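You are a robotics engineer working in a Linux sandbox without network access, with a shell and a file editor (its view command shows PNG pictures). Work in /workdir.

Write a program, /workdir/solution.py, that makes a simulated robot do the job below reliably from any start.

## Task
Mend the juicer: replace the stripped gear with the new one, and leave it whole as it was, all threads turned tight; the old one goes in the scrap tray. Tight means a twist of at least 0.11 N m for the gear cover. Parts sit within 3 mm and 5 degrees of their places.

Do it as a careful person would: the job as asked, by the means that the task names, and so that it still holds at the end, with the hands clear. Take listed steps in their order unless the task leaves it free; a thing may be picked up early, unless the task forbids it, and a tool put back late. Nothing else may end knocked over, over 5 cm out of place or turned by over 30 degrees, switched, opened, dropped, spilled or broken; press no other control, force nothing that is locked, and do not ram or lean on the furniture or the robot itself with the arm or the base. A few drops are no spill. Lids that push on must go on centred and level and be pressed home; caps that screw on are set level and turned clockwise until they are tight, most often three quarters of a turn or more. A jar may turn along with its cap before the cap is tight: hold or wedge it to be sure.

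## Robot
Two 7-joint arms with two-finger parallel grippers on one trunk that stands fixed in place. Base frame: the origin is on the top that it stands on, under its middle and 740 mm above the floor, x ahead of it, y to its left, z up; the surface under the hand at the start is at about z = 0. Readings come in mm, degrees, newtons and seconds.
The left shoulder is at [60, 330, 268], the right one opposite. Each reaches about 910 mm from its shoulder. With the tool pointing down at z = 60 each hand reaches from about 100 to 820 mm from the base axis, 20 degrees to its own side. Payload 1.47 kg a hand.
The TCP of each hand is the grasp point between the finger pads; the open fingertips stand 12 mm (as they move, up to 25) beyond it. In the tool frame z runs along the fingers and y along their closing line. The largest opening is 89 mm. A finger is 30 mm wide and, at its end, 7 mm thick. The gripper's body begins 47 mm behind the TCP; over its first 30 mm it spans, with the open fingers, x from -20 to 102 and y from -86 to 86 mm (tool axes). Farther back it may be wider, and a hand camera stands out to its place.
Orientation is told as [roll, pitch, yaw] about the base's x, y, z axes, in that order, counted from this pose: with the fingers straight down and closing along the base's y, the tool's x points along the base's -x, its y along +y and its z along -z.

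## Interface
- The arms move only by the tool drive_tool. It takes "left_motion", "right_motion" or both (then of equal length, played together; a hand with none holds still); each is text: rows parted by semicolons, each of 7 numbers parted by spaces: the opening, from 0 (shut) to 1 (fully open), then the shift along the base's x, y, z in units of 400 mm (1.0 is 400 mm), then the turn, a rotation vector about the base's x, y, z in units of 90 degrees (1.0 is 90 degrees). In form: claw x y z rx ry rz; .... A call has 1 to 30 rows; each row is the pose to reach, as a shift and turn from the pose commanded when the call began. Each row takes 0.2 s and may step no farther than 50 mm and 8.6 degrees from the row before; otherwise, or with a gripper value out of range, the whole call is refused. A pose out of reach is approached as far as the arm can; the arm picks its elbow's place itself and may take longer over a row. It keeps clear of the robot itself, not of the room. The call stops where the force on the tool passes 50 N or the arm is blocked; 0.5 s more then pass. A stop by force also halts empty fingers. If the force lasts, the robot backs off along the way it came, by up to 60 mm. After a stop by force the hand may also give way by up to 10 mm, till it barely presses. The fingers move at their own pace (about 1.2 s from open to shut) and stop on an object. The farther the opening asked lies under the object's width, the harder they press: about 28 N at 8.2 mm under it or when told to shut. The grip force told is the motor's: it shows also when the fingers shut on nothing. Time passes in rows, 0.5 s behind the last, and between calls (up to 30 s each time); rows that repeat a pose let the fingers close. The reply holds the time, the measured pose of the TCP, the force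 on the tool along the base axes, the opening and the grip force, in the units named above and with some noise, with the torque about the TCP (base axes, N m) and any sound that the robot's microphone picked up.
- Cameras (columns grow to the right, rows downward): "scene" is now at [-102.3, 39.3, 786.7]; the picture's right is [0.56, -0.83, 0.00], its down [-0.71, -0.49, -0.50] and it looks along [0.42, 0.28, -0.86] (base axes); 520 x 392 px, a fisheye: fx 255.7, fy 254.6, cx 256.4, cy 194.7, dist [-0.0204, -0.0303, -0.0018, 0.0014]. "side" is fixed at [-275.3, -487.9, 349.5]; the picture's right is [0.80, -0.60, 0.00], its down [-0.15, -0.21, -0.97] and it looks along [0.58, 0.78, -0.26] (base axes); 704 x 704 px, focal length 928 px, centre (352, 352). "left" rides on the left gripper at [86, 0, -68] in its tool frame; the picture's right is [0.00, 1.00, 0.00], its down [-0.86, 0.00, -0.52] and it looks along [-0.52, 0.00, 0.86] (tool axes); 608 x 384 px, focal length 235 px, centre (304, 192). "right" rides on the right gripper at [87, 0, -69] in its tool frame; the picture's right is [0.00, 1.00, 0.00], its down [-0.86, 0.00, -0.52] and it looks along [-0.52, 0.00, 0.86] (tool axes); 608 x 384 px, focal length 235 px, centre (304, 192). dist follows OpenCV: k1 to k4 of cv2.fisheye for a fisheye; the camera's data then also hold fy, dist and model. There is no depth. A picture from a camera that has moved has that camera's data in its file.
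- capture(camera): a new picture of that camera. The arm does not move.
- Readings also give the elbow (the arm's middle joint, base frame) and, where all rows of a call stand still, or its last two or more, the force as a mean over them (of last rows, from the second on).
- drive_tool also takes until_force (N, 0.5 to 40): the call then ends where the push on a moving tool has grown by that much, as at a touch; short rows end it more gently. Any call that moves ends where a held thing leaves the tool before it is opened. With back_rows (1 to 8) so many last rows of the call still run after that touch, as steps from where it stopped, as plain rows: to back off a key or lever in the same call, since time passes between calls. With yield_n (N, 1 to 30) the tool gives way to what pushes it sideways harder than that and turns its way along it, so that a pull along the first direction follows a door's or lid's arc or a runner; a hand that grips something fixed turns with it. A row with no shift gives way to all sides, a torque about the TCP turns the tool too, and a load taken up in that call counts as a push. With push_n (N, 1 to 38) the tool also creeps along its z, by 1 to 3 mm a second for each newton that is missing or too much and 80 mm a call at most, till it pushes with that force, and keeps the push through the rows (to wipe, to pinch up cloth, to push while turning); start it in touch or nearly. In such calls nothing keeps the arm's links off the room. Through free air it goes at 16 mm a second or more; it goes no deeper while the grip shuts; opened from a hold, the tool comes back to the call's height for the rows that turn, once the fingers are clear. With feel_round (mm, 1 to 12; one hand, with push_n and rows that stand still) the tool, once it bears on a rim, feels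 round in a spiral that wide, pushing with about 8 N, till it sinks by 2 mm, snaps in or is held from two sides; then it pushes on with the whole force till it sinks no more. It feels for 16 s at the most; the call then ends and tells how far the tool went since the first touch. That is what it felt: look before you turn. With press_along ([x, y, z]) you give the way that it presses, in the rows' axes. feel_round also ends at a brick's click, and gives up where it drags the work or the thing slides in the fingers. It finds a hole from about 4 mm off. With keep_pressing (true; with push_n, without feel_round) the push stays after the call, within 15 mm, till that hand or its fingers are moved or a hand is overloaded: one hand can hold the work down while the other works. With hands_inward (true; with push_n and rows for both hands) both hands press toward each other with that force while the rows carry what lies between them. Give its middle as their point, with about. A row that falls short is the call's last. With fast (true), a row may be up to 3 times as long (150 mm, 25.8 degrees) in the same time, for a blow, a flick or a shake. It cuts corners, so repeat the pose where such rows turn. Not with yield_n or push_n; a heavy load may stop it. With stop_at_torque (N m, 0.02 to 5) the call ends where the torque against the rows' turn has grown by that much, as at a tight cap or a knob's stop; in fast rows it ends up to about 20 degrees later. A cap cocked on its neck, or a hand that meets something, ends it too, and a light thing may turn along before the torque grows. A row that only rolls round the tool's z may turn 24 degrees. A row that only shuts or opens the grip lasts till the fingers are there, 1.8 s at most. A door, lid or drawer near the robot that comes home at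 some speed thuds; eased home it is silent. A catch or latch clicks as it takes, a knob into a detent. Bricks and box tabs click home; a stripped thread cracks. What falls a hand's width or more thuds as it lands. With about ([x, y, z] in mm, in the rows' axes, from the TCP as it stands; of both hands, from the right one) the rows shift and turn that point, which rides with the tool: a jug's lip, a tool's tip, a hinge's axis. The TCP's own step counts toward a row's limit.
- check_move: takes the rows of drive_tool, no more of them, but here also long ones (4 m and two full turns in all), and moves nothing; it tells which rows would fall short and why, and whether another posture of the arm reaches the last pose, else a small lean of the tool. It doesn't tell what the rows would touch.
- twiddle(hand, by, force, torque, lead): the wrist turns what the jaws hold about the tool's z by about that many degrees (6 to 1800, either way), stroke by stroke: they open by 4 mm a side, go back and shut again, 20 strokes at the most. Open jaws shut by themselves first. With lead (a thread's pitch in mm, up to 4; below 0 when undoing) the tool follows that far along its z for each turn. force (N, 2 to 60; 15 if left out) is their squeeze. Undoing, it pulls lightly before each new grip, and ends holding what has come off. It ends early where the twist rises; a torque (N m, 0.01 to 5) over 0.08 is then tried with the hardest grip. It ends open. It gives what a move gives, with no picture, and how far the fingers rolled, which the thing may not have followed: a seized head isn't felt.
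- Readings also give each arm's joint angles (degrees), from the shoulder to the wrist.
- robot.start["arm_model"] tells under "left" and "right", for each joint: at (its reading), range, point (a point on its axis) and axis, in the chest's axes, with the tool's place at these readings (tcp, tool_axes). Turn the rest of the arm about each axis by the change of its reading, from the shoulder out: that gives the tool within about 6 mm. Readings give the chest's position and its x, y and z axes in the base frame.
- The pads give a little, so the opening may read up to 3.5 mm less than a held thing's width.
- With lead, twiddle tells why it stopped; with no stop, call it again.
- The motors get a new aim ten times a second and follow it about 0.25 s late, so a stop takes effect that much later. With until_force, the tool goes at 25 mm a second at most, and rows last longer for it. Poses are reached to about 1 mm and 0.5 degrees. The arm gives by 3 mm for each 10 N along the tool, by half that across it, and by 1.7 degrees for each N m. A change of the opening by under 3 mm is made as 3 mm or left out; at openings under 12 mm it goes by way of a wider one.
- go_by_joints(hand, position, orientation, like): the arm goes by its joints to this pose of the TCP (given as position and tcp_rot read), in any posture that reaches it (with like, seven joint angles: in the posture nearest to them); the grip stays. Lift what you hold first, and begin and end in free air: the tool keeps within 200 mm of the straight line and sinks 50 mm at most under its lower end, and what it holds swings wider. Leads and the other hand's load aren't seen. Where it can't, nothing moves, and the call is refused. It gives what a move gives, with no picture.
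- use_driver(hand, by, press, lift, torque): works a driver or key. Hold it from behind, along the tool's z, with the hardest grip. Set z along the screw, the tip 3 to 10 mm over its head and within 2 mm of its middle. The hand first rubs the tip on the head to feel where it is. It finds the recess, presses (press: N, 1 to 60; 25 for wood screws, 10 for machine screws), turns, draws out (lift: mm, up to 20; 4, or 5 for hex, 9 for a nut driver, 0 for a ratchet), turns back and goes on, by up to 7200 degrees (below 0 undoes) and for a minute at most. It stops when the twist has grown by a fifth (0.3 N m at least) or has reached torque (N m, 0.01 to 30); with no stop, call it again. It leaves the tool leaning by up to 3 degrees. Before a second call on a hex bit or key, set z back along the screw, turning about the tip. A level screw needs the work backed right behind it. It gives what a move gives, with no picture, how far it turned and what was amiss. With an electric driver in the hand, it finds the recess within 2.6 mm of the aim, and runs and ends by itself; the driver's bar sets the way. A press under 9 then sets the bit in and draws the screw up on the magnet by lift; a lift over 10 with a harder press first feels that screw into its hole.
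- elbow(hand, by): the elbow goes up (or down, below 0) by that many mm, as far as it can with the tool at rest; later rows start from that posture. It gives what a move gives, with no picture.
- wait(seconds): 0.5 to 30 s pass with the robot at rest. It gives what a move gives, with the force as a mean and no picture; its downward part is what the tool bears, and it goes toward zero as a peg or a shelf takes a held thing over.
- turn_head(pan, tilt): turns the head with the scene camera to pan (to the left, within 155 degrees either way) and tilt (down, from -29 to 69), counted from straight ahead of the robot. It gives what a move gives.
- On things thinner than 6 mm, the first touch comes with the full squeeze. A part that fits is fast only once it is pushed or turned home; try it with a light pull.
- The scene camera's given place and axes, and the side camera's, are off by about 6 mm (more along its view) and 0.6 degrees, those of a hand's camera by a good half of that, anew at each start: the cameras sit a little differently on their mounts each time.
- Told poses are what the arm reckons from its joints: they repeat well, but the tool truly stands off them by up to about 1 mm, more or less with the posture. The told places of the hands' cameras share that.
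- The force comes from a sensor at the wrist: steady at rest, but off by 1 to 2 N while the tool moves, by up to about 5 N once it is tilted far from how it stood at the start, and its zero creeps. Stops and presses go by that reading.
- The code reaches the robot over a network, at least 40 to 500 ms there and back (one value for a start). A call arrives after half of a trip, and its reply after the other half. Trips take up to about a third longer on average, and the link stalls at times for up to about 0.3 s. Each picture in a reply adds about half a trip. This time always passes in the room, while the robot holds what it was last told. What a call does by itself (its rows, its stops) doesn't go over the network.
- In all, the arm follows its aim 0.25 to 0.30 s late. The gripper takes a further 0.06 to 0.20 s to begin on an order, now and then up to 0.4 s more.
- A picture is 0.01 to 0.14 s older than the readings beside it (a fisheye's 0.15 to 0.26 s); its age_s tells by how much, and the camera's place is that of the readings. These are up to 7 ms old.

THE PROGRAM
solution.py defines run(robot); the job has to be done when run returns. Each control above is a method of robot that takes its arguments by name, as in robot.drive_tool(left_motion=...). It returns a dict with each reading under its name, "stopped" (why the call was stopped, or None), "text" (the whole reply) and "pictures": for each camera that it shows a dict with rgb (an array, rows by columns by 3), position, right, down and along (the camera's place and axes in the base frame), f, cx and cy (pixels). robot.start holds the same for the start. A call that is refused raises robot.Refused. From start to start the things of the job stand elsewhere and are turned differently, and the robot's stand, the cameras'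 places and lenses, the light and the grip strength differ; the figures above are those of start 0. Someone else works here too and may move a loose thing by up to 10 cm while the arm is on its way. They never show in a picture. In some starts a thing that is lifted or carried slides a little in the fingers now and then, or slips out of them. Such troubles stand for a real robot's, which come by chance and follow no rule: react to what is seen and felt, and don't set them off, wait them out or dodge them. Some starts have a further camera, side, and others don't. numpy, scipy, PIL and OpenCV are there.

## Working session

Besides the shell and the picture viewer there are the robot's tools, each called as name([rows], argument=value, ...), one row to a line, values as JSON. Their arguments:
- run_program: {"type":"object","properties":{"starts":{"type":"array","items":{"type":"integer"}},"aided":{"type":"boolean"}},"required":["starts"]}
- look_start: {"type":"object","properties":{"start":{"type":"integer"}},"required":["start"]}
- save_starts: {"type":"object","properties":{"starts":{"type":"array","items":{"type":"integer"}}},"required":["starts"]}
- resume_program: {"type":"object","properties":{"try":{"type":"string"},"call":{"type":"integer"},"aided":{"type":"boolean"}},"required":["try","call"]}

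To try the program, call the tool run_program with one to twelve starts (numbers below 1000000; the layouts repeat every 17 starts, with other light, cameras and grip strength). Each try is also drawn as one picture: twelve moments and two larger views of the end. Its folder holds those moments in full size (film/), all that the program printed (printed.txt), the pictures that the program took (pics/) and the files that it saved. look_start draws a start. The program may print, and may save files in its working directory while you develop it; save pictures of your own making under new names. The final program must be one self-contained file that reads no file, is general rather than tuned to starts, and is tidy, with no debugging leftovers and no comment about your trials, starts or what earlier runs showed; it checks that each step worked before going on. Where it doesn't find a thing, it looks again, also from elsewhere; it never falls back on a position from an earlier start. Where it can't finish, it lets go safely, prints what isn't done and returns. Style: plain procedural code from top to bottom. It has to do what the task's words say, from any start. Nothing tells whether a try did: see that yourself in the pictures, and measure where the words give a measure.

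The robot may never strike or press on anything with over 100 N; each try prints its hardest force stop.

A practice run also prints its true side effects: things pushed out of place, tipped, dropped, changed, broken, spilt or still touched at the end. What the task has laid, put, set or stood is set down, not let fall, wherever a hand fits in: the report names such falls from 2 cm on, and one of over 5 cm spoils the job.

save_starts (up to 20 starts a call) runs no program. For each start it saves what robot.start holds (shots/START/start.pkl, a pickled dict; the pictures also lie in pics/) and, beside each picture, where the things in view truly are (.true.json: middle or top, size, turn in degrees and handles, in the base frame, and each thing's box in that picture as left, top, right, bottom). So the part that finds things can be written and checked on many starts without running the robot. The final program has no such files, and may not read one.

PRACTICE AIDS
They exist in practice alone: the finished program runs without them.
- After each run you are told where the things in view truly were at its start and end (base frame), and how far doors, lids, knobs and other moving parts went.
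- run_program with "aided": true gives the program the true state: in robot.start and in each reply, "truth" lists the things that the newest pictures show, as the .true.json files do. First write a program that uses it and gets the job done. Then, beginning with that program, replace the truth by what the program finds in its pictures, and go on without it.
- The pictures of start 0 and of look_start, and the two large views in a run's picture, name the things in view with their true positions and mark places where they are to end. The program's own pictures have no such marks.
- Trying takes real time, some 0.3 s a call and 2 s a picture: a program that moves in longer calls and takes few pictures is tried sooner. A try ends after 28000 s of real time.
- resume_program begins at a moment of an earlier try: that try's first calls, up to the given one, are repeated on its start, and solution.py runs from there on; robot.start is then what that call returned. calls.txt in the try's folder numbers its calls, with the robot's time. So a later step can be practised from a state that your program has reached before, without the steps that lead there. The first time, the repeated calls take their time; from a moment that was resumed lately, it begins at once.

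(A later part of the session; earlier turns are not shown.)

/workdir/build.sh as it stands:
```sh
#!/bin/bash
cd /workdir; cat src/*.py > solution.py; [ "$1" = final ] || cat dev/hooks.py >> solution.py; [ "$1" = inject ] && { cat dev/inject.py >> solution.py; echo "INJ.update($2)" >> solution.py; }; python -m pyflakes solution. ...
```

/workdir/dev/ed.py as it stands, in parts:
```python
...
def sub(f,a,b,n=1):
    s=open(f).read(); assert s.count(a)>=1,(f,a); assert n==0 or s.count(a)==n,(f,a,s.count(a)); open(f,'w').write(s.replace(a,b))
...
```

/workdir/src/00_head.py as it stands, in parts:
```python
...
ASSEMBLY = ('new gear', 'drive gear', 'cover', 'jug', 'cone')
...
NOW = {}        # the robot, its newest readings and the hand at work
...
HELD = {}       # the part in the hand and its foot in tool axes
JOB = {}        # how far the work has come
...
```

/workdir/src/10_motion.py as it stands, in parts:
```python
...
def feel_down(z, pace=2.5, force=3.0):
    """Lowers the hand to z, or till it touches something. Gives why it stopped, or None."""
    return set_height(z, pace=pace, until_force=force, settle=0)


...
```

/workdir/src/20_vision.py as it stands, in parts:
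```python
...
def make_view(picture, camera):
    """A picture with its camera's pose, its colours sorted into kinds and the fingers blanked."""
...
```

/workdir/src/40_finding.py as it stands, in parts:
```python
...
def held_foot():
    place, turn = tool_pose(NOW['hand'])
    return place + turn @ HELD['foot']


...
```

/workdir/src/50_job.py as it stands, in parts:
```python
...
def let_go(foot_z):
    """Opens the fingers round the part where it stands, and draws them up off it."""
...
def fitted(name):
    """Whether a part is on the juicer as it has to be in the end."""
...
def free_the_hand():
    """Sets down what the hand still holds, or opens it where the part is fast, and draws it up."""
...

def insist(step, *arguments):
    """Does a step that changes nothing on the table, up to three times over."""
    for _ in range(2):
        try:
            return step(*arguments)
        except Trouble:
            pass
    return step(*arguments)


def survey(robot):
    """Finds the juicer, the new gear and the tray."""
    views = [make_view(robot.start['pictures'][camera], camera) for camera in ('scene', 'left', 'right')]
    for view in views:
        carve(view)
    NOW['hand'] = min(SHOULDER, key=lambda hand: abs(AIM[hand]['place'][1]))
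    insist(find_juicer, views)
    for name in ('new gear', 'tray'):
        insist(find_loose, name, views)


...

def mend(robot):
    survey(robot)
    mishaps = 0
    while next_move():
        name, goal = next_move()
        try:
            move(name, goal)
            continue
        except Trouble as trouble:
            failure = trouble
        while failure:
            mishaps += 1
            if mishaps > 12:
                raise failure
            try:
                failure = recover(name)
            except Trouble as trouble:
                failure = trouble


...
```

```bash
cd /workdir && cat src/20_vision.py src/40_finding.py
```

```text
# ---------------------------------------------------------------- pictures

def make_view(picture, camera):
    """A picture with its camera's pose, its colours sorted into kinds and the fingers blanked."""
    u, _, vt = np.linalg.svd(np.array([picture['right'], picture['down'], picture['along']], float))
    rgb = np.asarray(picture['rgb'], np.float32)
    view = dict(picture, camera=camera, rgb=rgb, axes=u @ vt, at=np.array(picture['position'], float))
    view['clear'] = np.ones(rgb.shape[:2], np.uint8)
    if camera != 'scene':
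        opening = NOW[camera + '_width']
        tip = fingertip(opening)
        for side in (-1, 1):
            corners = [(x, side * (opening / 2 + y), z) for x in (-18, 18)
                       for y, z in ((-2, tip + 3), (11, tip + 3), (-2, -30), (22, -20), (55, -47))]
            place, turn = tool_pose(camera)
            blank(view, place + np.array(corners) @ turn.T)
        view['clear'][-14:] = 0
    sort_colours(view)
    return view


def blank(view, points):
    """Marks what lies behind the convex body with these corners as not seen."""
    pixels = np.clip(project(view, points), -2000, 2000).astype(np.int32)
    cv2.fillConvexPoly(view['clear'], cv2.convexHull(pixels), 0)


def sort_colours(view):
    """Colours are judged against the table's own, which takes out the light and the camera's cast."""
    smooth = cv2.GaussianBlur(view['rgb'], (0, 0), 1.0)
    logs = np.log(smooth + 4)
    tint = np.dstack([logs[..., 1] - logs[..., 0], logs[..., 1] - logs[..., 2], logs.mean(2)])
    lit = smooth[..., 1] > 16
    green = (tint[..., 0] + tint[..., 1]) / 2
    likely = (smooth[..., 1] > 30) & (tint[..., 0] > -0.12) & (abs(tint[..., 0] - tint[..., 1]) < 0.35)
    level = np.percentile(green[likely], 92) if likely.any() else 0.15
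    for _ in range(4):
        cloth = likely & (abs(green - level) < 0.04)
        level = green[cloth].mean() if cloth.any() else level
    table = np.median(tint[cloth], axis=0) if cloth.any() else np.array([0.1, 0.2, 4.5])
    red, blue, light = np.moveaxis(tint - table, 2, 0)
    bare = lit & (red + blue > -0.11) & (red > -0.09) & (red < 0.16) & (blue < 0.16)
    grey = ~bare & (abs(red + 0.14) < 0.17) & (abs(blue + 0.08) < 0.2)
    view['tint'] = np.dstack([red, blue, light])  #DEV
    warm = blue > 0.04 + 0.6 * np.maximum(-red - 0.5, 0)
    view['is'] = {'table': bare, 'orange': lit & (red < -0.32) & warm,
                  'red': lit & (red < -0.45) & ~warm, 'yellow': lit & (red < -0.2) & (blue > 0.14),
                  'grey': grey, 'white': grey & (light > 0.1), 'dark': ~bare & (light < 0.15) & (red > -0.35)}


def project(view, points, mount=None):
    """Pixels of points in the base frame; mount is the camera's offset and turn on its mount."""
    mount = MOUNT[view['camera']] if mount is None else mount
    local = ((points - view['at']) @ view['axes'].T - mount[:3]) @ cv2.Rodrigues(np.radians(mount[3:]))[0]
    depth = np.maximum(local[..., 2], 1.0)
    x, y = local[..., 0] / depth, local[..., 1] / depth
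    if view.get('model') == 'fisheye':
        radius = np.hypot(x, y) + 1e-9
        angle = np.arctan(radius)
        scale = angle * (1 + sum(k * angle ** (2 * i + 2) for i, k in enumerate(view['dist']))) / radius
        scale = np.where(angle < 1.15, scale, 1e3)
        x, y = x * scale, y * scale
    pixels = np.stack([view['cx'] + view['f'] * x, view['cy'] + view.get('fy', view['f']) * y], -1) - 0.5
    return np.where(local[..., 2:] > 1.0, pixels, -1e4)


def sample(image, pixels, method=cv2.INTER_LINEAR):
    """The image's values at a two-dimensional array of pixels; zero outside it."""
    pixels = np.clip(pixels, -1e4, 1e4).astype(np.float32)
    return cv2.remap(image.astype(np.float32), pixels[..., 0], pixels[..., 1], method)


def plane(centre, span, step, z):
    """A square grid of points on a level plane."""
    ticks = np.arange(-round(span / step), round(span / step) + 1) * step
    x, y = np.meshgrid(centre[0] + ticks, centre[1] + ticks, indexing='ij')
    return np.dstack([x, y, np.full(x.shape, float(z))])


def ring(radius, z, count=72):
    angles = np.linspace(0, 2 * np.pi, count, endpoint=False)
    return np.c_[radius * np.cos(angles), radius * np.sin(angles), np.full(count, float(z))]


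def patches(view, colour, radius, z, centre, span, around=None):
    """Round patches of a colour on a level plane, best first, as (score, place).

    The score is the share of the colour inside, times the share of other colours (or of around) outside.
    """
    step = max(radius / 8, span / 220)
    grid = plane(centre, span + 1.6 * radius, step, z)
    pixels = project(view, grid)
    seen = sample(view['clear'], pixels)
    inner = sample(view['is'][colour], pixels) * seen
    outer = seen - inner if around is None else sample(view['is'][around], pixels) * seen
    reach = np.linalg.norm(plane((0, 0), 1.6 * radius + 8, step, 0), axis=2)
    disc = (reach < 0.9 * radius) & (reach >= (0.55 * radius if colour == 'orange' else 0))
    band = (reach > 1.15 * radius + 2) & (reach < 1.5 * radius + 6)
    shares = []
    for layer, kernel in ((inner, disc), (outer, band)):
        kernel = (kernel / kernel.sum()).astype(np.float32)
        shares.append(cv2.filter2D(layer, -1, kernel) / np.maximum(cv2.filter2D(seen, -1, kernel), 0.6))
    score = cv2.GaussianBlur(shares[0] * shares[1], (0, 0), 1.5)
    score[np.linalg.norm(grid[..., :2] - centre[:2], axis=2) > span] = 0
    peaks = (score == ndimage.maximum_filter(score, int(2 * radius / step) | 1)) & (score > 0.2)
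    return sorted(zip(score[peaks], grid[peaks]), key=lambda peak: -peak[0])


def outline(view, shape, foot):
    """Points on a part's visible contours (from its foot), their outward normals in the picture, and signs."""
    points, normals, signs = [], [], []
    for sign, rings in shape:
        body = np.vstack([ring(*each) for each in rings])
        pixels = project(view, foot + body)
        hull = cv2.convexHull(pixels.astype(np.float32), returnPoints=False)[:, 0]
        hull = np.r_[hull, hull[0]]
        sides = np.diff(pixels[hull], axis=0)
        lengths = np.linalg.norm(sides, axis=1) + 1e-9
        walked = np.r_[0, np.cumsum(lengths)]
        count = int(np.clip(walked[-1] / 3, 12, 110))
        stops = (np.arange(count) + 0.5) / count * walked[-1]
        side = np.searchsorted(walked, stops) - 1
        share = ((stops - walked[side]) / lengths[side])[:, None]
        points.append(body[hull[side]] * (1 - share) + body[hull[side + 1]] * share)
        normals.append(np.c_[sides[side, 1], -sides[side, 0]] / lengths[side, None])
        signs.append(np.full(count, sign))
    return np.vstack(points), np.vstack(normals), np.concatenate(signs)


def edge_strength(view, pixels, normals, signs):
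    """How strongly the picture changes along the normals: darker outward for sign 1, lighter for -1."""
    if 'slopes' not in view:
        smooth = np.sqrt(cv2.GaussianBlur(view['rgb'], (0, 0), 0.7) + 6)
        view['slopes'] = [cv2.Sobel(smooth, cv2.CV_32F, 1 - axis, axis, ksize=1) for axis in (0, 1)]
    change = sum(sample(view['slopes'][axis], pixels, cv2.INTER_CUBIC) * normals[:, None, None, axis]
                 for axis in (0, 1))
    signed = -change.mean(2) * signs[:, None]
    either = np.sqrt((change ** 2).mean(2))
    return np.where(signs[:, None] == 0, either, np.maximum(signed, 0))


def edge_points(view, shape, foot, reach, mount=None):
    """The picture's edges near a part's contours: model points, normals, edge pixels, and how many were sought."""
    points, normals, signs = outline(view, shape, foot)
    pixels = project(view, foot + points, mount)
    offsets = np.arange(-reach - 0.5, reach + 0.51, 0.25)
    probes = pixels[:, None] + normals[:, None] * offsets[None, :, None]
    seen = sample(view['clear'], probes).min(1) > 0.99
    strength = edge_strength(view, probes, normals, signs)
    best = strength.argmax(1)
    good = seen & (best > 0) & (best < len(offsets) - 1) & (strength.max(1) > 0.15)
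    before, at, after = (strength[good, best[good] + k] for k in (-1, 0, 1))
    shift = offsets[best[good]] + 0.125 * (before - after) / np.minimum(before - 2 * at + after, -1e-6)
    edges = pixels[good] + normals[good] * shift[:, None]
    return points[good], normals[good], edges, max(seen.sum(), 0.5 * len(seen))


def misfit(view, foot, edges, mount=None):
    points, normals, pixels, _ = edges
    return ((project(view, foot + points, mount) - pixels) * normals).sum(1)


def fit_part(view, shape, foot, span=10.0, rise=0.0):
    """Fits a part's contours near a place, its height within about rise: (share of the contour found, foot)."""
    points, normals, signs = outline(view, shape, foot)
    best = -1
    for lift in np.arange(-(rise // 3), rise // 3 + 1) * 3:
        places = plane(foot, span, max(0.8, span / 14), foot[2] + lift).reshape(-1, 3)
        pixels = project(view, places[None] + points[:, None])
        support = np.tanh(edge_strength(view, pixels, normals, signs) / 0.8) * sample(view['clear'], pixels)
        if support.mean(0).max() > best:
            best, found = support.mean(0).max(), places[support.mean(0).argmax()]
    give = np.array([0.01, 0.01, 1 / max(rise, 0.01)])
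    for reach in (2.5, 1.5):
        edges = edge_points(view, shape, found, reach)
        if len(edges[0]) < 12:
            return 0.0, found
        found = least_squares(lambda place: np.r_[misfit(view, place, edges), (place - foot) * give],
                              found, loss='soft_l1', f_scale=0.3).x
    return (abs(misfit(view, found, edges)) < 0.9).sum() / edges[3], found


def find_bore(view, foot, span):
    """Looks for the dark bore in a small gear's top: (how much darker it is than all round it, the gear's foot)."""
    grid = plane(foot, span + 4, 0.25, foot[2] + BORE_HEIGHT)
    light = np.log(sample(cv2.GaussianBlur(view['rgb'].mean(2), (0, 0), 0.6), project(view, grid)) + 5)
    reach = np.linalg.norm(plane((0, 0), 4, 0.25, 0), axis=2)
    core, rim = reach < 1.5, abs(reach - 3.5) < 0.2
    inside = cv2.filter2D(light, -1, core / core.sum())
    depth = np.where(apart(grid, foot) < span, cv2.erode(light, rim.astype(np.uint8)) - inside, -1)
    near = apart(grid, grid.reshape(-1, 3)[depth.argmax()]) < 3
    weights = np.maximum(np.percentile(light[near], 60) - light, 0) * near + 1e-9 * near
    return depth.max(), at_height((grid * weights[..., None]).sum((0, 1)) / weights.sum(), foot[2])


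def fit_gear(view, foot, span):
    """Fits a small gear near a place: (share of its rim that stands out, foot)."""
    depth, foot = find_bore(view, foot, span)
    inner, outer = (np.log(sample(view['rgb'], project(view, foot + ring(radius, z))[None])[0] + 5)
                    for radius, z in ((13, 6), (21, 3)))
    return (abs(inner - outer).max(1) > 0.15).mean() * (depth > 0.06), foot


# ---------------------------------------------------------------- finding things

def held_foot():
    place, turn = tool_pose(NOW['hand'])
    return place + turn @ HELD['foot']


def look(camera=None):
    """A new view from a camera; that of the working hand if none is named."""
    camera = camera or NOW['hand']
    view = make_view(order('capture', camera=camera)['pictures'][camera], camera)
    if HELD and camera == NOW['hand']:
        part = PARTS[HELD['name']]
        blank(view, held_foot() + np.vstack([ring(part['radius'] + 8, z, 24) for z in (-8, part['height'])]))
    carve(view)
    return view


def colour_share(view, colour, points):
    """The share of these points, as far as they are seen, that have this colour."""
    pixels = project(view, points)[None]
    seen = sample(view['clear'], pixels)
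    return (sample(view['is'][colour], pixels) * seen).sum() / max(seen.sum(), 1)


def sightings(view, name, foot_z, centre, span):
    """Places in a view that have the colour and size of a thing, best first, as (score, foot)."""
    colour, radius, z = PARTS[name]['patch']
    alone = foot_z < 40 and colour in ('white', 'grey', 'dark')
    found = patches(view, colour, radius, foot_z + z, centre, span, 'table' if alone else None)
    if name == 'jug' and 'cone' in BUILT:
        found = sorted(((score * (0.4 + colour_share(view, 'white', place + ring(10, 19))), place)
                        for score, place in found), key=lambda sighting: -sighting[0])
    return [(score, at_height(place, foot_z)) for score, place in found
            if min(apart(place, shoulder) for shoulder in SHOULDER.values()) > 100]


def fit_upright(view, name, guess):
    """Fits a part that stands upright near a place: (share of its contour found, foot)."""
    if name in SMALL_GEARS:
        share, foot = fit_gear(view, guess, 12.0)
        return share - 0.15, foot
    share, foot = fit_part(view, PARTS[name]['shape'], guess, 12.0, 2.0 if MOUNT[view['camera']].any() else 9.0)
    return share, fit_part(view, PARTS[name]['shape'], at_height(foot, guess[2]), 3.0)[1]


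def recognise(view, name, near, span=130.0, heights=None):
    """The foot of a part that stands upright within span of near, at its height or one of these; or None."""
    colour, radius, z = PARTS[name]['patch']
    marks = ring(59.3, 71.8) if name == 'jug' else ring(0.72 * radius, z)
    best, found = 0.45, None
    for height in heights or [near[2]]:
        for guess in [at_height(near, height)] + [foot for _, foot in sightings(view, name, height, near, span)[:3]]:
            share, foot = fit_upright(view, name, guess)
            if share > best and colour_share(view, colour, foot + marks) > 0.5:
                best, found = share, foot
            if best > 0.7:
                break
    return found


def pin_direction(view, base):
    """The way from the open juicer's axis to the small gear's pin, told by the brass pinion beside it; or None."""
    found = [place for _, place in patches(view, 'yellow', 4.6, 65, base, 45) if abs(apart(place, base) - 33.4) < 3]
    if len(found) != 1:
        return None
    grid = plane(found[0], 7, 0.5, 65)
    brass = sample(view['is']['yellow'], project(view, grid)) * (apart(grid, found[0]) < 7)
    return bearing(base, (grid * brass[..., None]).sum((0, 1)) / brass.sum()) - PINION_ANGLE


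def handle_direction(view, foot):
    """The way that the jug's handle points, or None."""
    angles = np.arange(0, 360, 0.5)
    bar = np.array([[heading(angle) * radius + [0, 0, z] for radius, z in HANDLE_LINE] for angle in angles])
    pixels = project(view, foot + bar)
    open_view = dict(view, clear=view['clear'].copy())
    blank(open_view, foot + np.vstack([ring(63, 51), ring(63, 73)]))
    seen = sample(open_view['clear'], pixels)
    orange = cv2.morphologyEx(view['is']['orange'].astype(np.uint8), cv2.MORPH_OPEN, np.ones((3, 3), np.uint8))
    share = (sample(orange, pixels) * seen).sum(1) / np.maximum(seen.sum(1), 3)
    share = ndimage.gaussian_filter1d(share, 2, mode='wrap')
    narrow = share - (np.roll(share, 24) + np.roll(share, -24)) / 2
    peak = np.argmax(ndimage.uniform_filter1d(narrow, 9, mode='wrap'))
    if narrow[peak] < 0.45:
        return None
    around = np.arange(peak - 16, peak + 17)
    weights = np.maximum(share[around % len(angles)] - 0.3, 0)
    return wrap(0.5 * (around @ weights) / weights.sum())


def look_round():
    """Views from the next of some high places over the table."""
    hand = NOW['hand']
    swing, reach, pan = LOOKOUTS[ROOM['lookouts'] % len(LOOKOUTS)]
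    ROOM['lookouts'] += 1
    place = at_height(SHOULDER[hand] + reach * heading(INWARD[hand] * swing), 380)
    if gap_at(-1, place) > 60 or swing > 0:
        drive(route(place, INWARD[hand] * swing + 180, hand_opening()))
    if ROOM['lookouts'] > 1:
        order('turn_head', pan=float(INWARD[hand] * pan), tilt=60.0)
    return [look('scene'), look()]


def missed_at(name, place):
    """Whether a close look has already shown that the thing is not at this place."""
    return any(name == sought and apart(place, where) < 40 for sought, where in ROOM['misses'])


def search(name, foot_z, views):
    """Looks for a thing all over the table, in these views and then from other places. Gives its rough foot."""
    others = [other for other in PLACES if other != name and not (name in BUILT and other in BUILT)]
    for more in [views] + [None] * len(LOOKOUTS):
        found = [(score, foot) for view in more or look_round()
                 for score, foot in sightings(view, name, foot_z, np.array([300.0, 0.0, 0.0]), 520)
                 if score > 0.57 and gap_at(-1, foot) > 0 and not missed_at(name, foot)
                 and all(apart(foot, PLACES[other]) > 0.9 * PARTS[other]['radius'] for other in others)]
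        if found:
            return max(found, key=lambda sighting: sighting[0])[1]
    ROOM['misses'].clear()
    raise Trouble('the %s is nowhere to be seen' % name)


def pile_of(name):
    """A part with all that stands in one pile with it."""
    if name == 'old gear' and apart(PLACES[name], PLACES['tray']) < 50:
        return [name, 'tray']
    return list(BUILT) if name in BUILT else [name]


def top_of(names):
    return max(PLACES[name][2] + PARTS[name]['height'] for name in names)


def look_height(name):
    """A height of the TCP from which a part is seen whole in front of the fingers."""
    return max(PLACES[name][2] + PARTS[name]['patch'][2] + 95, top_of(pile_of(name)) + 45, 160 if name in BUILT else 0)


def grip_height(name):
    lowest = COVER_GRIP if name == 'cover' and name in BUILT else 0
    return max(PLACES[name][2] + PARTS[name]['grip'] + (4 if AIM[NOW['hand']]['pitch'] else 0), lowest)


def note_place(name, foot):
    """Notes where a part was seen. If the juicer was shifted, all that is on it went along."""
    if name in BUILT and name not in SMALL_GEARS and apart(foot, PLACES[name]) > 4:
        shift = at_height(foot - PLACES[name], 0)
        for each in BUILT:
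            PLACES[each] = PLACES[each] + shift
    PLACES[name] = foot


def hard_to_reach(place):
    """Whether the working hand has to lean to get down at a place."""
    hand = NOW['hand']
    return (apart(place, SHOULDER[other_hand()]) < 170 or apart(place, SHOULDER[hand]) > 680
            or sum(apart(place, where) < 20 for pitch, where, _ in AIM[hand]['beyond reach'] if not pitch) > 1)


def hover_over(name):
    """Brings the hand over a part, turned so that it has room to come down round it."""
    foot, opening, over = PLACES[name], PARTS[name]['opening'], look_height(name)
    lean_to(LEAN if name not in BUILT + ['jug'] and hard_to_reach(foot) else 0.0)
    pile = pile_of(name)
    liked = ROOM['yaws'].get(pile[0], AIM[NOW['hand']]['yaw'])
    yaws = liked + np.arange(0, 360, 15)
    low = at_height(foot, over if name in ('base', 'jug') else grip_height(name))
    _, yaw = reach_pose([(low, yaw) for yaw in yaws], over, opening, pile, turning_cost(yaws, liked))
    ROOM['yaws'][pile[0]] = yaw
    travel(at_height(foot, over), yaw, opening)


def examine(name):
    """Goes over a part and fixes its place by the hand's camera. Gives the view."""
    hand = NOW['hand']
    for _ in range(4):
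        hover_over(name)
        view = look()
        foot = recognise(view, name, PLACES[name])
        if foot is None:
            set_height(min(hand_height() + 110, highest_reach(hand, AIM[hand]['place'])))
            view, foot = None, recognise(look(), name, PLACES[name], 200)
        if foot is None:
            break
        note_place(name, foot)
        if view and apart(foot, AIM[hand]['place']) < 20:
            return view
    ROOM['misses'].append((name, PLACES[name]))
    raise Trouble('the %s is not where it was' % name)


def find_handle():
    """Looks straight down on the jug, if need be from several sides, to note which way its handle points."""
    foot = PLACES['jug']
    for turn in (0, 100, -100):
        liked = AIM[NOW['hand']]['yaw'] + turn
        poses = [(at_height(foot + 60 * heading(yaw), look_height('jug') + rise), yaw)
                 for rise in (50, 0) for yaw in liked + np.arange(0, 360, 30)]
        costs = np.array([abs(wrap(yaw - liked)) / 25 - place[2] / 25 for place, yaw in poses])
        travel(*reach_pose(poses, None, hand_opening(), pile_of('jug'), costs))
        view = look()
        direction = handle_direction(view, foot)
        if direction is not None:
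            JOB['handle'] = direction
            return view
    raise Trouble('the handle of the jug is not to be seen')


def landmarks(view, name, foot):
    """What a view shows of a part near a place, in the form of edge_points; None if it is not made out."""
    if name in SMALL_GEARS:
        share, seen = fit_gear(view, foot, 16.0)
        bore = np.tile([0.0, 0.0, BORE_HEIGHT], (20, 1))
        marks = bore, np.tile(np.eye(2), (10, 1)), project(view, seen + bore), len(bore)
    else:
        share, seen = fit_part(view, PARTS[name]['shape'], foot, 16.0, 9.0)
        marks = edge_points(view, PARTS[name]['shape'], seen, 2.0)
    return marks if share > 0.5 else None


def views_round(name):
    """Views of a part from several sides and heights."""
    hand = NOW['hand']
    foot, yaw, low = PLACES[name], AIM[hand]['yaw'], look_height(name)
    high = min(low + 70, highest_reach(hand, foot) - 5)
    turns = [turn for turn in (-100, -70, -40, 0, 40, 70, 100)
             if turn == 0 or abs(wrist_angle(hand, foot, yaw) - turn) < 160
             and hand_clearance(at_height(foot, low), np.array(yaw + turn), 40, pile_of(name)) > 0]
    views = []
    for turn, z, aside in ((0, low, 0), (turns[0], low, 0), (turns[0] / 2, high, 35), (turns[-1] / 2, high, -35),
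                           (turns[-1], low, 0)):
        drive([(at_height(foot + aside * heading(yaw + turn + 90), z), yaw + turn)])
        views.append(look())
    return views


def calibrate(name):
    """Finds how the hand's camera sits on its mount, from several views of one part."""
    hand = NOW['hand']
    give = np.r_[[0.2] * 3, [2.0] * 3, 0, 0]
    for _ in range(3):
        examine(name)
        views, z = views_round(name), PLACES[name][2]
        guess = np.r_[MOUNT[hand], PLACES[name][:2]]
        for _ in range(2):
            found = [(view, landmarks(view, name, at_height(guess[6:], z))) for view in views]
            found = [(view, marks) for view, marks in found if marks is not None]
            guess = least_squares(lambda x: np.concatenate(
                [misfit(view, at_height(x[6:], z), marks, x[:6]) for view, marks in found] + [x * give]),
                guess, loss='soft_l1', f_scale=0.3).x
            MOUNT[hand] = guess[:6]
        foot = at_height(guess[6:], z)
        shares = [(abs(misfit(view, foot, marks)) < 0.9).sum() / marks[3] for view, marks in found]
        if len(shares) > 2 and min(shares) > 0.5:
            note_place(name, foot)
            return
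        MOUNT[hand] = np.zeros(6)
    raise Trouble('the %s is not made out well enough from close by' % name)
```

```bash
cd /workdir && cat dev/hooks.py dev/lg.sh dev/ed.py; ls dev runs | head -120
```

```text
# ================= development hooks =================
import pickle, time, traceback, sys
DEV = dict(n=0, calls=0, log=open('log.txt', 'w'), truth={}, depth=0, stack=[], cpu=0)
TRUE = {'base': 'juicer base', 'old gear': 'stripped gear', 'new gear': 'new gear', 'drive gear': 'drive gear', 'cover': 'gear cover', 'jug': 'strainer', 'cone': 'juicing cone', 'tray': 'scrap tray'}
def dlog(*a):
    print(*a, file=DEV['log']); DEV['log'].flush()
def fmt(x):
    if isinstance(x, dict): return '{..}'
    if isinstance(x, np.ndarray): return '[' + ' '.join('%.1f' % v for v in x.ravel()[:6]) + ']'
    if isinstance(x, (float, np.floating)): return '%.2f' % x
    if isinstance(x, (list, tuple)): return '(' + ' '.join(fmt(v) for v in x[:4]) + ')'
    return str(x)[:70]
_order = order
def order(control, **kw):
    r = _order(control, **kw); DEV['calls'] += 1
    DEV['last'] = r
    if 'clock' in r: DEV['clock'] = r['clock']
    h = NOW.get('hand') or 'right'
    ex = [l for l in r['text'].split('\n') if not l.startswith(('left_', 'right_', 'clock', 'chest', 'head')) and 'joints allow' not in l and 'as much as was asked' not in l]
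    opts = {k: (v if not isinstance(v, str) or len(v) < 12 else v.count(';') + 1) for k, v in kw.items()}
    if control in ('capture', 'check_move'):
        dlog('   ' * DEV['depth'] + '#%d %s' % (DEV['calls'], control), ' | '.join(ex)[:200] if control != 'capture' else 'v%03d' % DEV['n'])
    else:
        dlog('   ' * DEV['depth'] + '#%d t%.1f %s' % (DEV['calls'], DEV['clock'], control[:5]), fmt(list(opts.items())), NOW[h + '_position'], NOW[h + '_tcp_rot'], 'F', NOW[h + '_force'], 'M', NOW[h + '_moment'], 'w', NOW[h + '_width'], 'J7', NOW[h + '_joint angles'][6], ' | '.join(ex)[:260])
    for t in r.get('truth') or []:
        if 'centre' not in t: continue
        key = t['name']
        if 'planet gear' not in key:
            old = DEV['truth'].get(key); now = (np.array(t['centre']), t['tilt'], t['yaw'], t['foot_top_z'][0])
            held = TRUE.get(HELD.get('name')) == key or (HELD.get('name') == 'jug' and key == 'juice jug')
            if held and control == 'drive_tool':
                p, R = tool_pose(h); dlog('   ' * DEV['depth'] + '      H', key, 'in tool', fmt((now[0] - p) @ R), 'tilt', t['tilt'], 'footz', now[3])
            elif old is None and key not in TRUE.values(): pass
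            elif not held and (old is None or np.linalg.norm(now[0] - old[0]) > 1.5 or abs(now[1] - old[1]) > 1 or abs(wrap(now[2] - old[2])) > 3):
                dlog('   ' * DEV['depth'] + '      T', key, fmt(now[0]), 'tilt', t['tilt'], 'yaw', t['yaw'], 'footz', now[3], '' if old is None else 'moved %.0f' % np.linalg.norm(now[0] - old[0]))
            else: continue
            DEV['truth'][key] = now
    if control == 'capture':
        cam = kw['camera']
        pickle.dump(dict(pic=r['pictures'][cam], camera=cam, truth=r.get('truth'), mount=MOUNT[cam].copy(), places={k: v.copy() for k, v in PLACES.items()}, held=dict(HELD), stack=list(DEV['stack']), handle=JOB.get('handle'), pin=JOB.get('pin'), built=list(BUILT),
                         now={k: v for k, v in NOW.items() if k.startswith(('left_', 'right_', 'head', 'hand'))}), open('v%03d.pkl' % DEV['n'], 'wb'))
        DEV['n'] += 1
    return r
def traced(name, loud=False, quiet=False):
    f = globals().get(name)
    if f is None: return
    def g(*a, **k):
        label = name + ' ' + ' '.join(fmt(x) for x in a if isinstance(x, (str, float, int, np.ndarray)))
        if not quiet: dlog('   ' * DEV['depth'] + '> ' + label)
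        DEV['depth'] += 1; DEV['stack'].append(label)
        try:
            out = f(*a, **k)
        except BaseException as e:
            if not getattr(e, 'told', 0):
                e.told = 1; dlog('   ' * DEV['depth'] + '!! ' + repr(e)); DEV['told'] = DEV.get('told', 0) + 1; 'injected' in str(e) or DEV['told'] > 9 or print('#%d' % DEV['calls'], '!!', '/'.join(s.split(' [')[0].strip() for s in DEV['stack'])[-60:], str(e)[:60])
            raise
        finally:
            DEV['depth'] -= 1; DEV['stack'].pop()
        extra = ''
        if name == 'recognise' and out is not None:
            t = [t for t in DEV['last'].get('truth') or [] if t['name'] == TRUE[a[1]]]
            if t: extra = 'err ' + fmt(out[:2] - t[0]['centre'][:2])
        if name == 'calibrate': extra = fmt(MOUNT[NOW['hand']]); out = None; quiet_ = dlog('   ' * DEV['depth'] + '< calibrate', extra)
        if name == 'screw_tight': dlog('   ' * DEV['depth'] + '< screw_tight  = %.2f' % JOB['twist'])
        if out is not None or quiet: dlog('   ' * DEV['depth'] + '< ' + label + ' = ' + fmt(out), extra)
        return out
    globals()[name] = g
for n in 'survey park change_hands calibrate move grip lift put_aside set_down let_go unscrew screw_tight regrip_cover put_in_tray bring_to_seat look_at_seat examine search over_handle check_part find_handle free_the_hand clear_the_way look_round stroke_range recover find_again stand_up set_free measure_held'.split(): traced(n)
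for n in 'recognise handle_direction pin_direction'.split(): traced(n, quiet=True)
_run = run
def run(robot):
    t = time.time(); DEV['clock'] = 0
    try: _run(robot)
    except Exception: print(traceback.format_exc()[-700:]); dlog(traceback.format_exc())
    pickle.dump(ROOM.get('top'), open('top.pkl', 'wb'))
    print('end', DEV['calls'], 'calls', DEV['n'], 'pics', round(time.time() - t), 's real; cpu', round(time.process_time()))
_choose = choose_pose
def choose_pose(options, over, opening, ignore=(), extra_cost=0.0):
    pose = _choose(options, over, opening, ignore, extra_cost)
    if pose is not None:
        dlog('   ' * DEV['depth'] + 'GAP %.0f %s' % (hand_clearance(pose[0], np.array(pose[1]), opening, ignore), DEV['stack'][-1][:22]))
    return pose
#!/bin/bash
# lg.sh run start [from-call] [lines]
f=/workdir/runs/$1_start$2/log.txt
sed -e "s/^ *//" -e "s/(\(left\|right\)_motion /(/" -e "s/, / /g" -e 's/-0\.0\b/0/g' -e 's/\.0\b//g' $f | grep -v '^< fit_part' | awk -v s="#${3:-1} " 'index($0,s)==1{p=1} p' | head -${4:-80} | cut -c1-${5:-210}
H,M,V,R,F,J=['/workdir/src/%s.py'%x for x in ('00_head','10_motion','20_vision','30_room','40_finding','50_job')]
def sub(f,a,b,n=1):
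    s=open(f).read(); assert s.count(a)>=1,(f,a); assert n==0 or s.count(a)==n,(f,a,s.count(a)); open(f,'w').write(s.replace(a,b))
def put(f,name,text):
    """replace a whole function"""
    s=open(f).read(); a=s.index('def %s('%name); b=s.find('\n\n\n',a)
    open(f,'w').write(s[:a]+text.strip('\n')+(s[b:] if b>0 else '\n'))
dev:
cal0.npy
col.py
col2.py
col3.py
dims.py
e1.py
e10.py
e11.py
e12.py
e13.py
e14.py
e15.py
e2.py
e3.py
e4.py
e5.py
e6.py
e7.py
e8.py
e9.py
ed.py
hooks.py
inject.py
knock.py
lg.sh
lib0.py
mont.py
seat.py
show.py
slides.py
slips.py
t1.py
t2.py
t3.py
t4.py
t5.py
t6.py
t7.py
t8.py
tight.py
unwrap.py
vt.py

runs:
002_start0
003_start0
004_start0
005_start0
006_start0
007_start0
008_start0
009_start0
010_start0
011_start0
012_start0
013_start0
014_start16
014_start8
015_start0
015_start16
015_start5
016_start0
016_start1
016_start10
016_start11
016_start2
016_start3
016_start4
016_start5
016_start6
016_start7
016_start8
016_start9
017_start1
018_start1
019_start0
019_start12
019_start13
019_start14
019_start15
019_start16
019_start19
019_start20
019_start21
019_start22
019_start23
019_start6
022_start19
022_start22
022_start23
022_start24
022_start25
022_start26
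022_start27
022_start28
022_start29
022_start30
022_start31
022_start32
023_start32
024_start32
025_start34
025_start35
025_start37
025_start38
025_start39
025_start40
025_start42
025_start43
025_start44
025_start45
025_start47
025_start48
026_start33
026_start36
026_start41
026_start46
026_start49
026_start50
```

```bash
cd /workdir && cat > /tmp/p1.py <<'EOF'
exec(open('/workdir/dev/ed.py').read())
sub(J, '''def run(robot):
''', '''def leave():
    """Leaves the work with an empty hand, drawn up. A part with no way to a free spot is lowered where it is."""
    try:
        insist(free_the_hand)
    except Trouble:
        if HELD:
            feel_down(HELD['foot'][2] - 10)
            let_go(held_foot()[2])


def report():
    missing = [name for name in ASSEMBLY if not fitted(name)]
    if not JOB['scrapped']:
        print('Not done: the stripped gear is not in the scrap tray.')
    if missing:
        print('Not done: not fitted or not tight: %s.' % ', '.join(missing))
    if JOB['scrapped'] and not missing:
        print('Done. The gear cover took a twist of %.2f N m.' % JOB['twist'])


def run(robot):
''')
sub(J, '''    try:
        mend(robot)
        print('Done; the cover took a twist of %.2f N m.' % JOB['twist'])
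    except Trouble as trouble:
        print('Not done:', trouble)
    free_the_hand()''', '''    for step in (mend, leave):
        try:
            step()
        except Trouble as trouble:
            print('Stopped because %s.' % trouble)
    report()''')
sub(J, '''def mend(robot):
    survey(robot)''', '''def mend():
    survey()''')
sub(J, '''def survey(robot):
    """Finds the juicer, the new gear and the tray."""
    views = [make_view(robot.start['pictures'][camera], camera) for camera in ('scene', 'left', 'right')]''',
'''def survey():
    """Finds the juicer, the new gear and the tray."""
    views = [make_view(NOW['pictures'][camera], camera) for camera in ('scene', 'left', 'right')]''')
sub(J, "def insist(step, *arguments):\n    \"\"\"Does a step that changes nothing on the table, up to three times over.\"\"\"", "def insist(step, *arguments):\n    \"\"\"Does a step that may safely be repeated, up to three times over.\"\"\"")
EOF
python /tmp/p1.py && ./build.sh
```

```text
1610 solution.py
```

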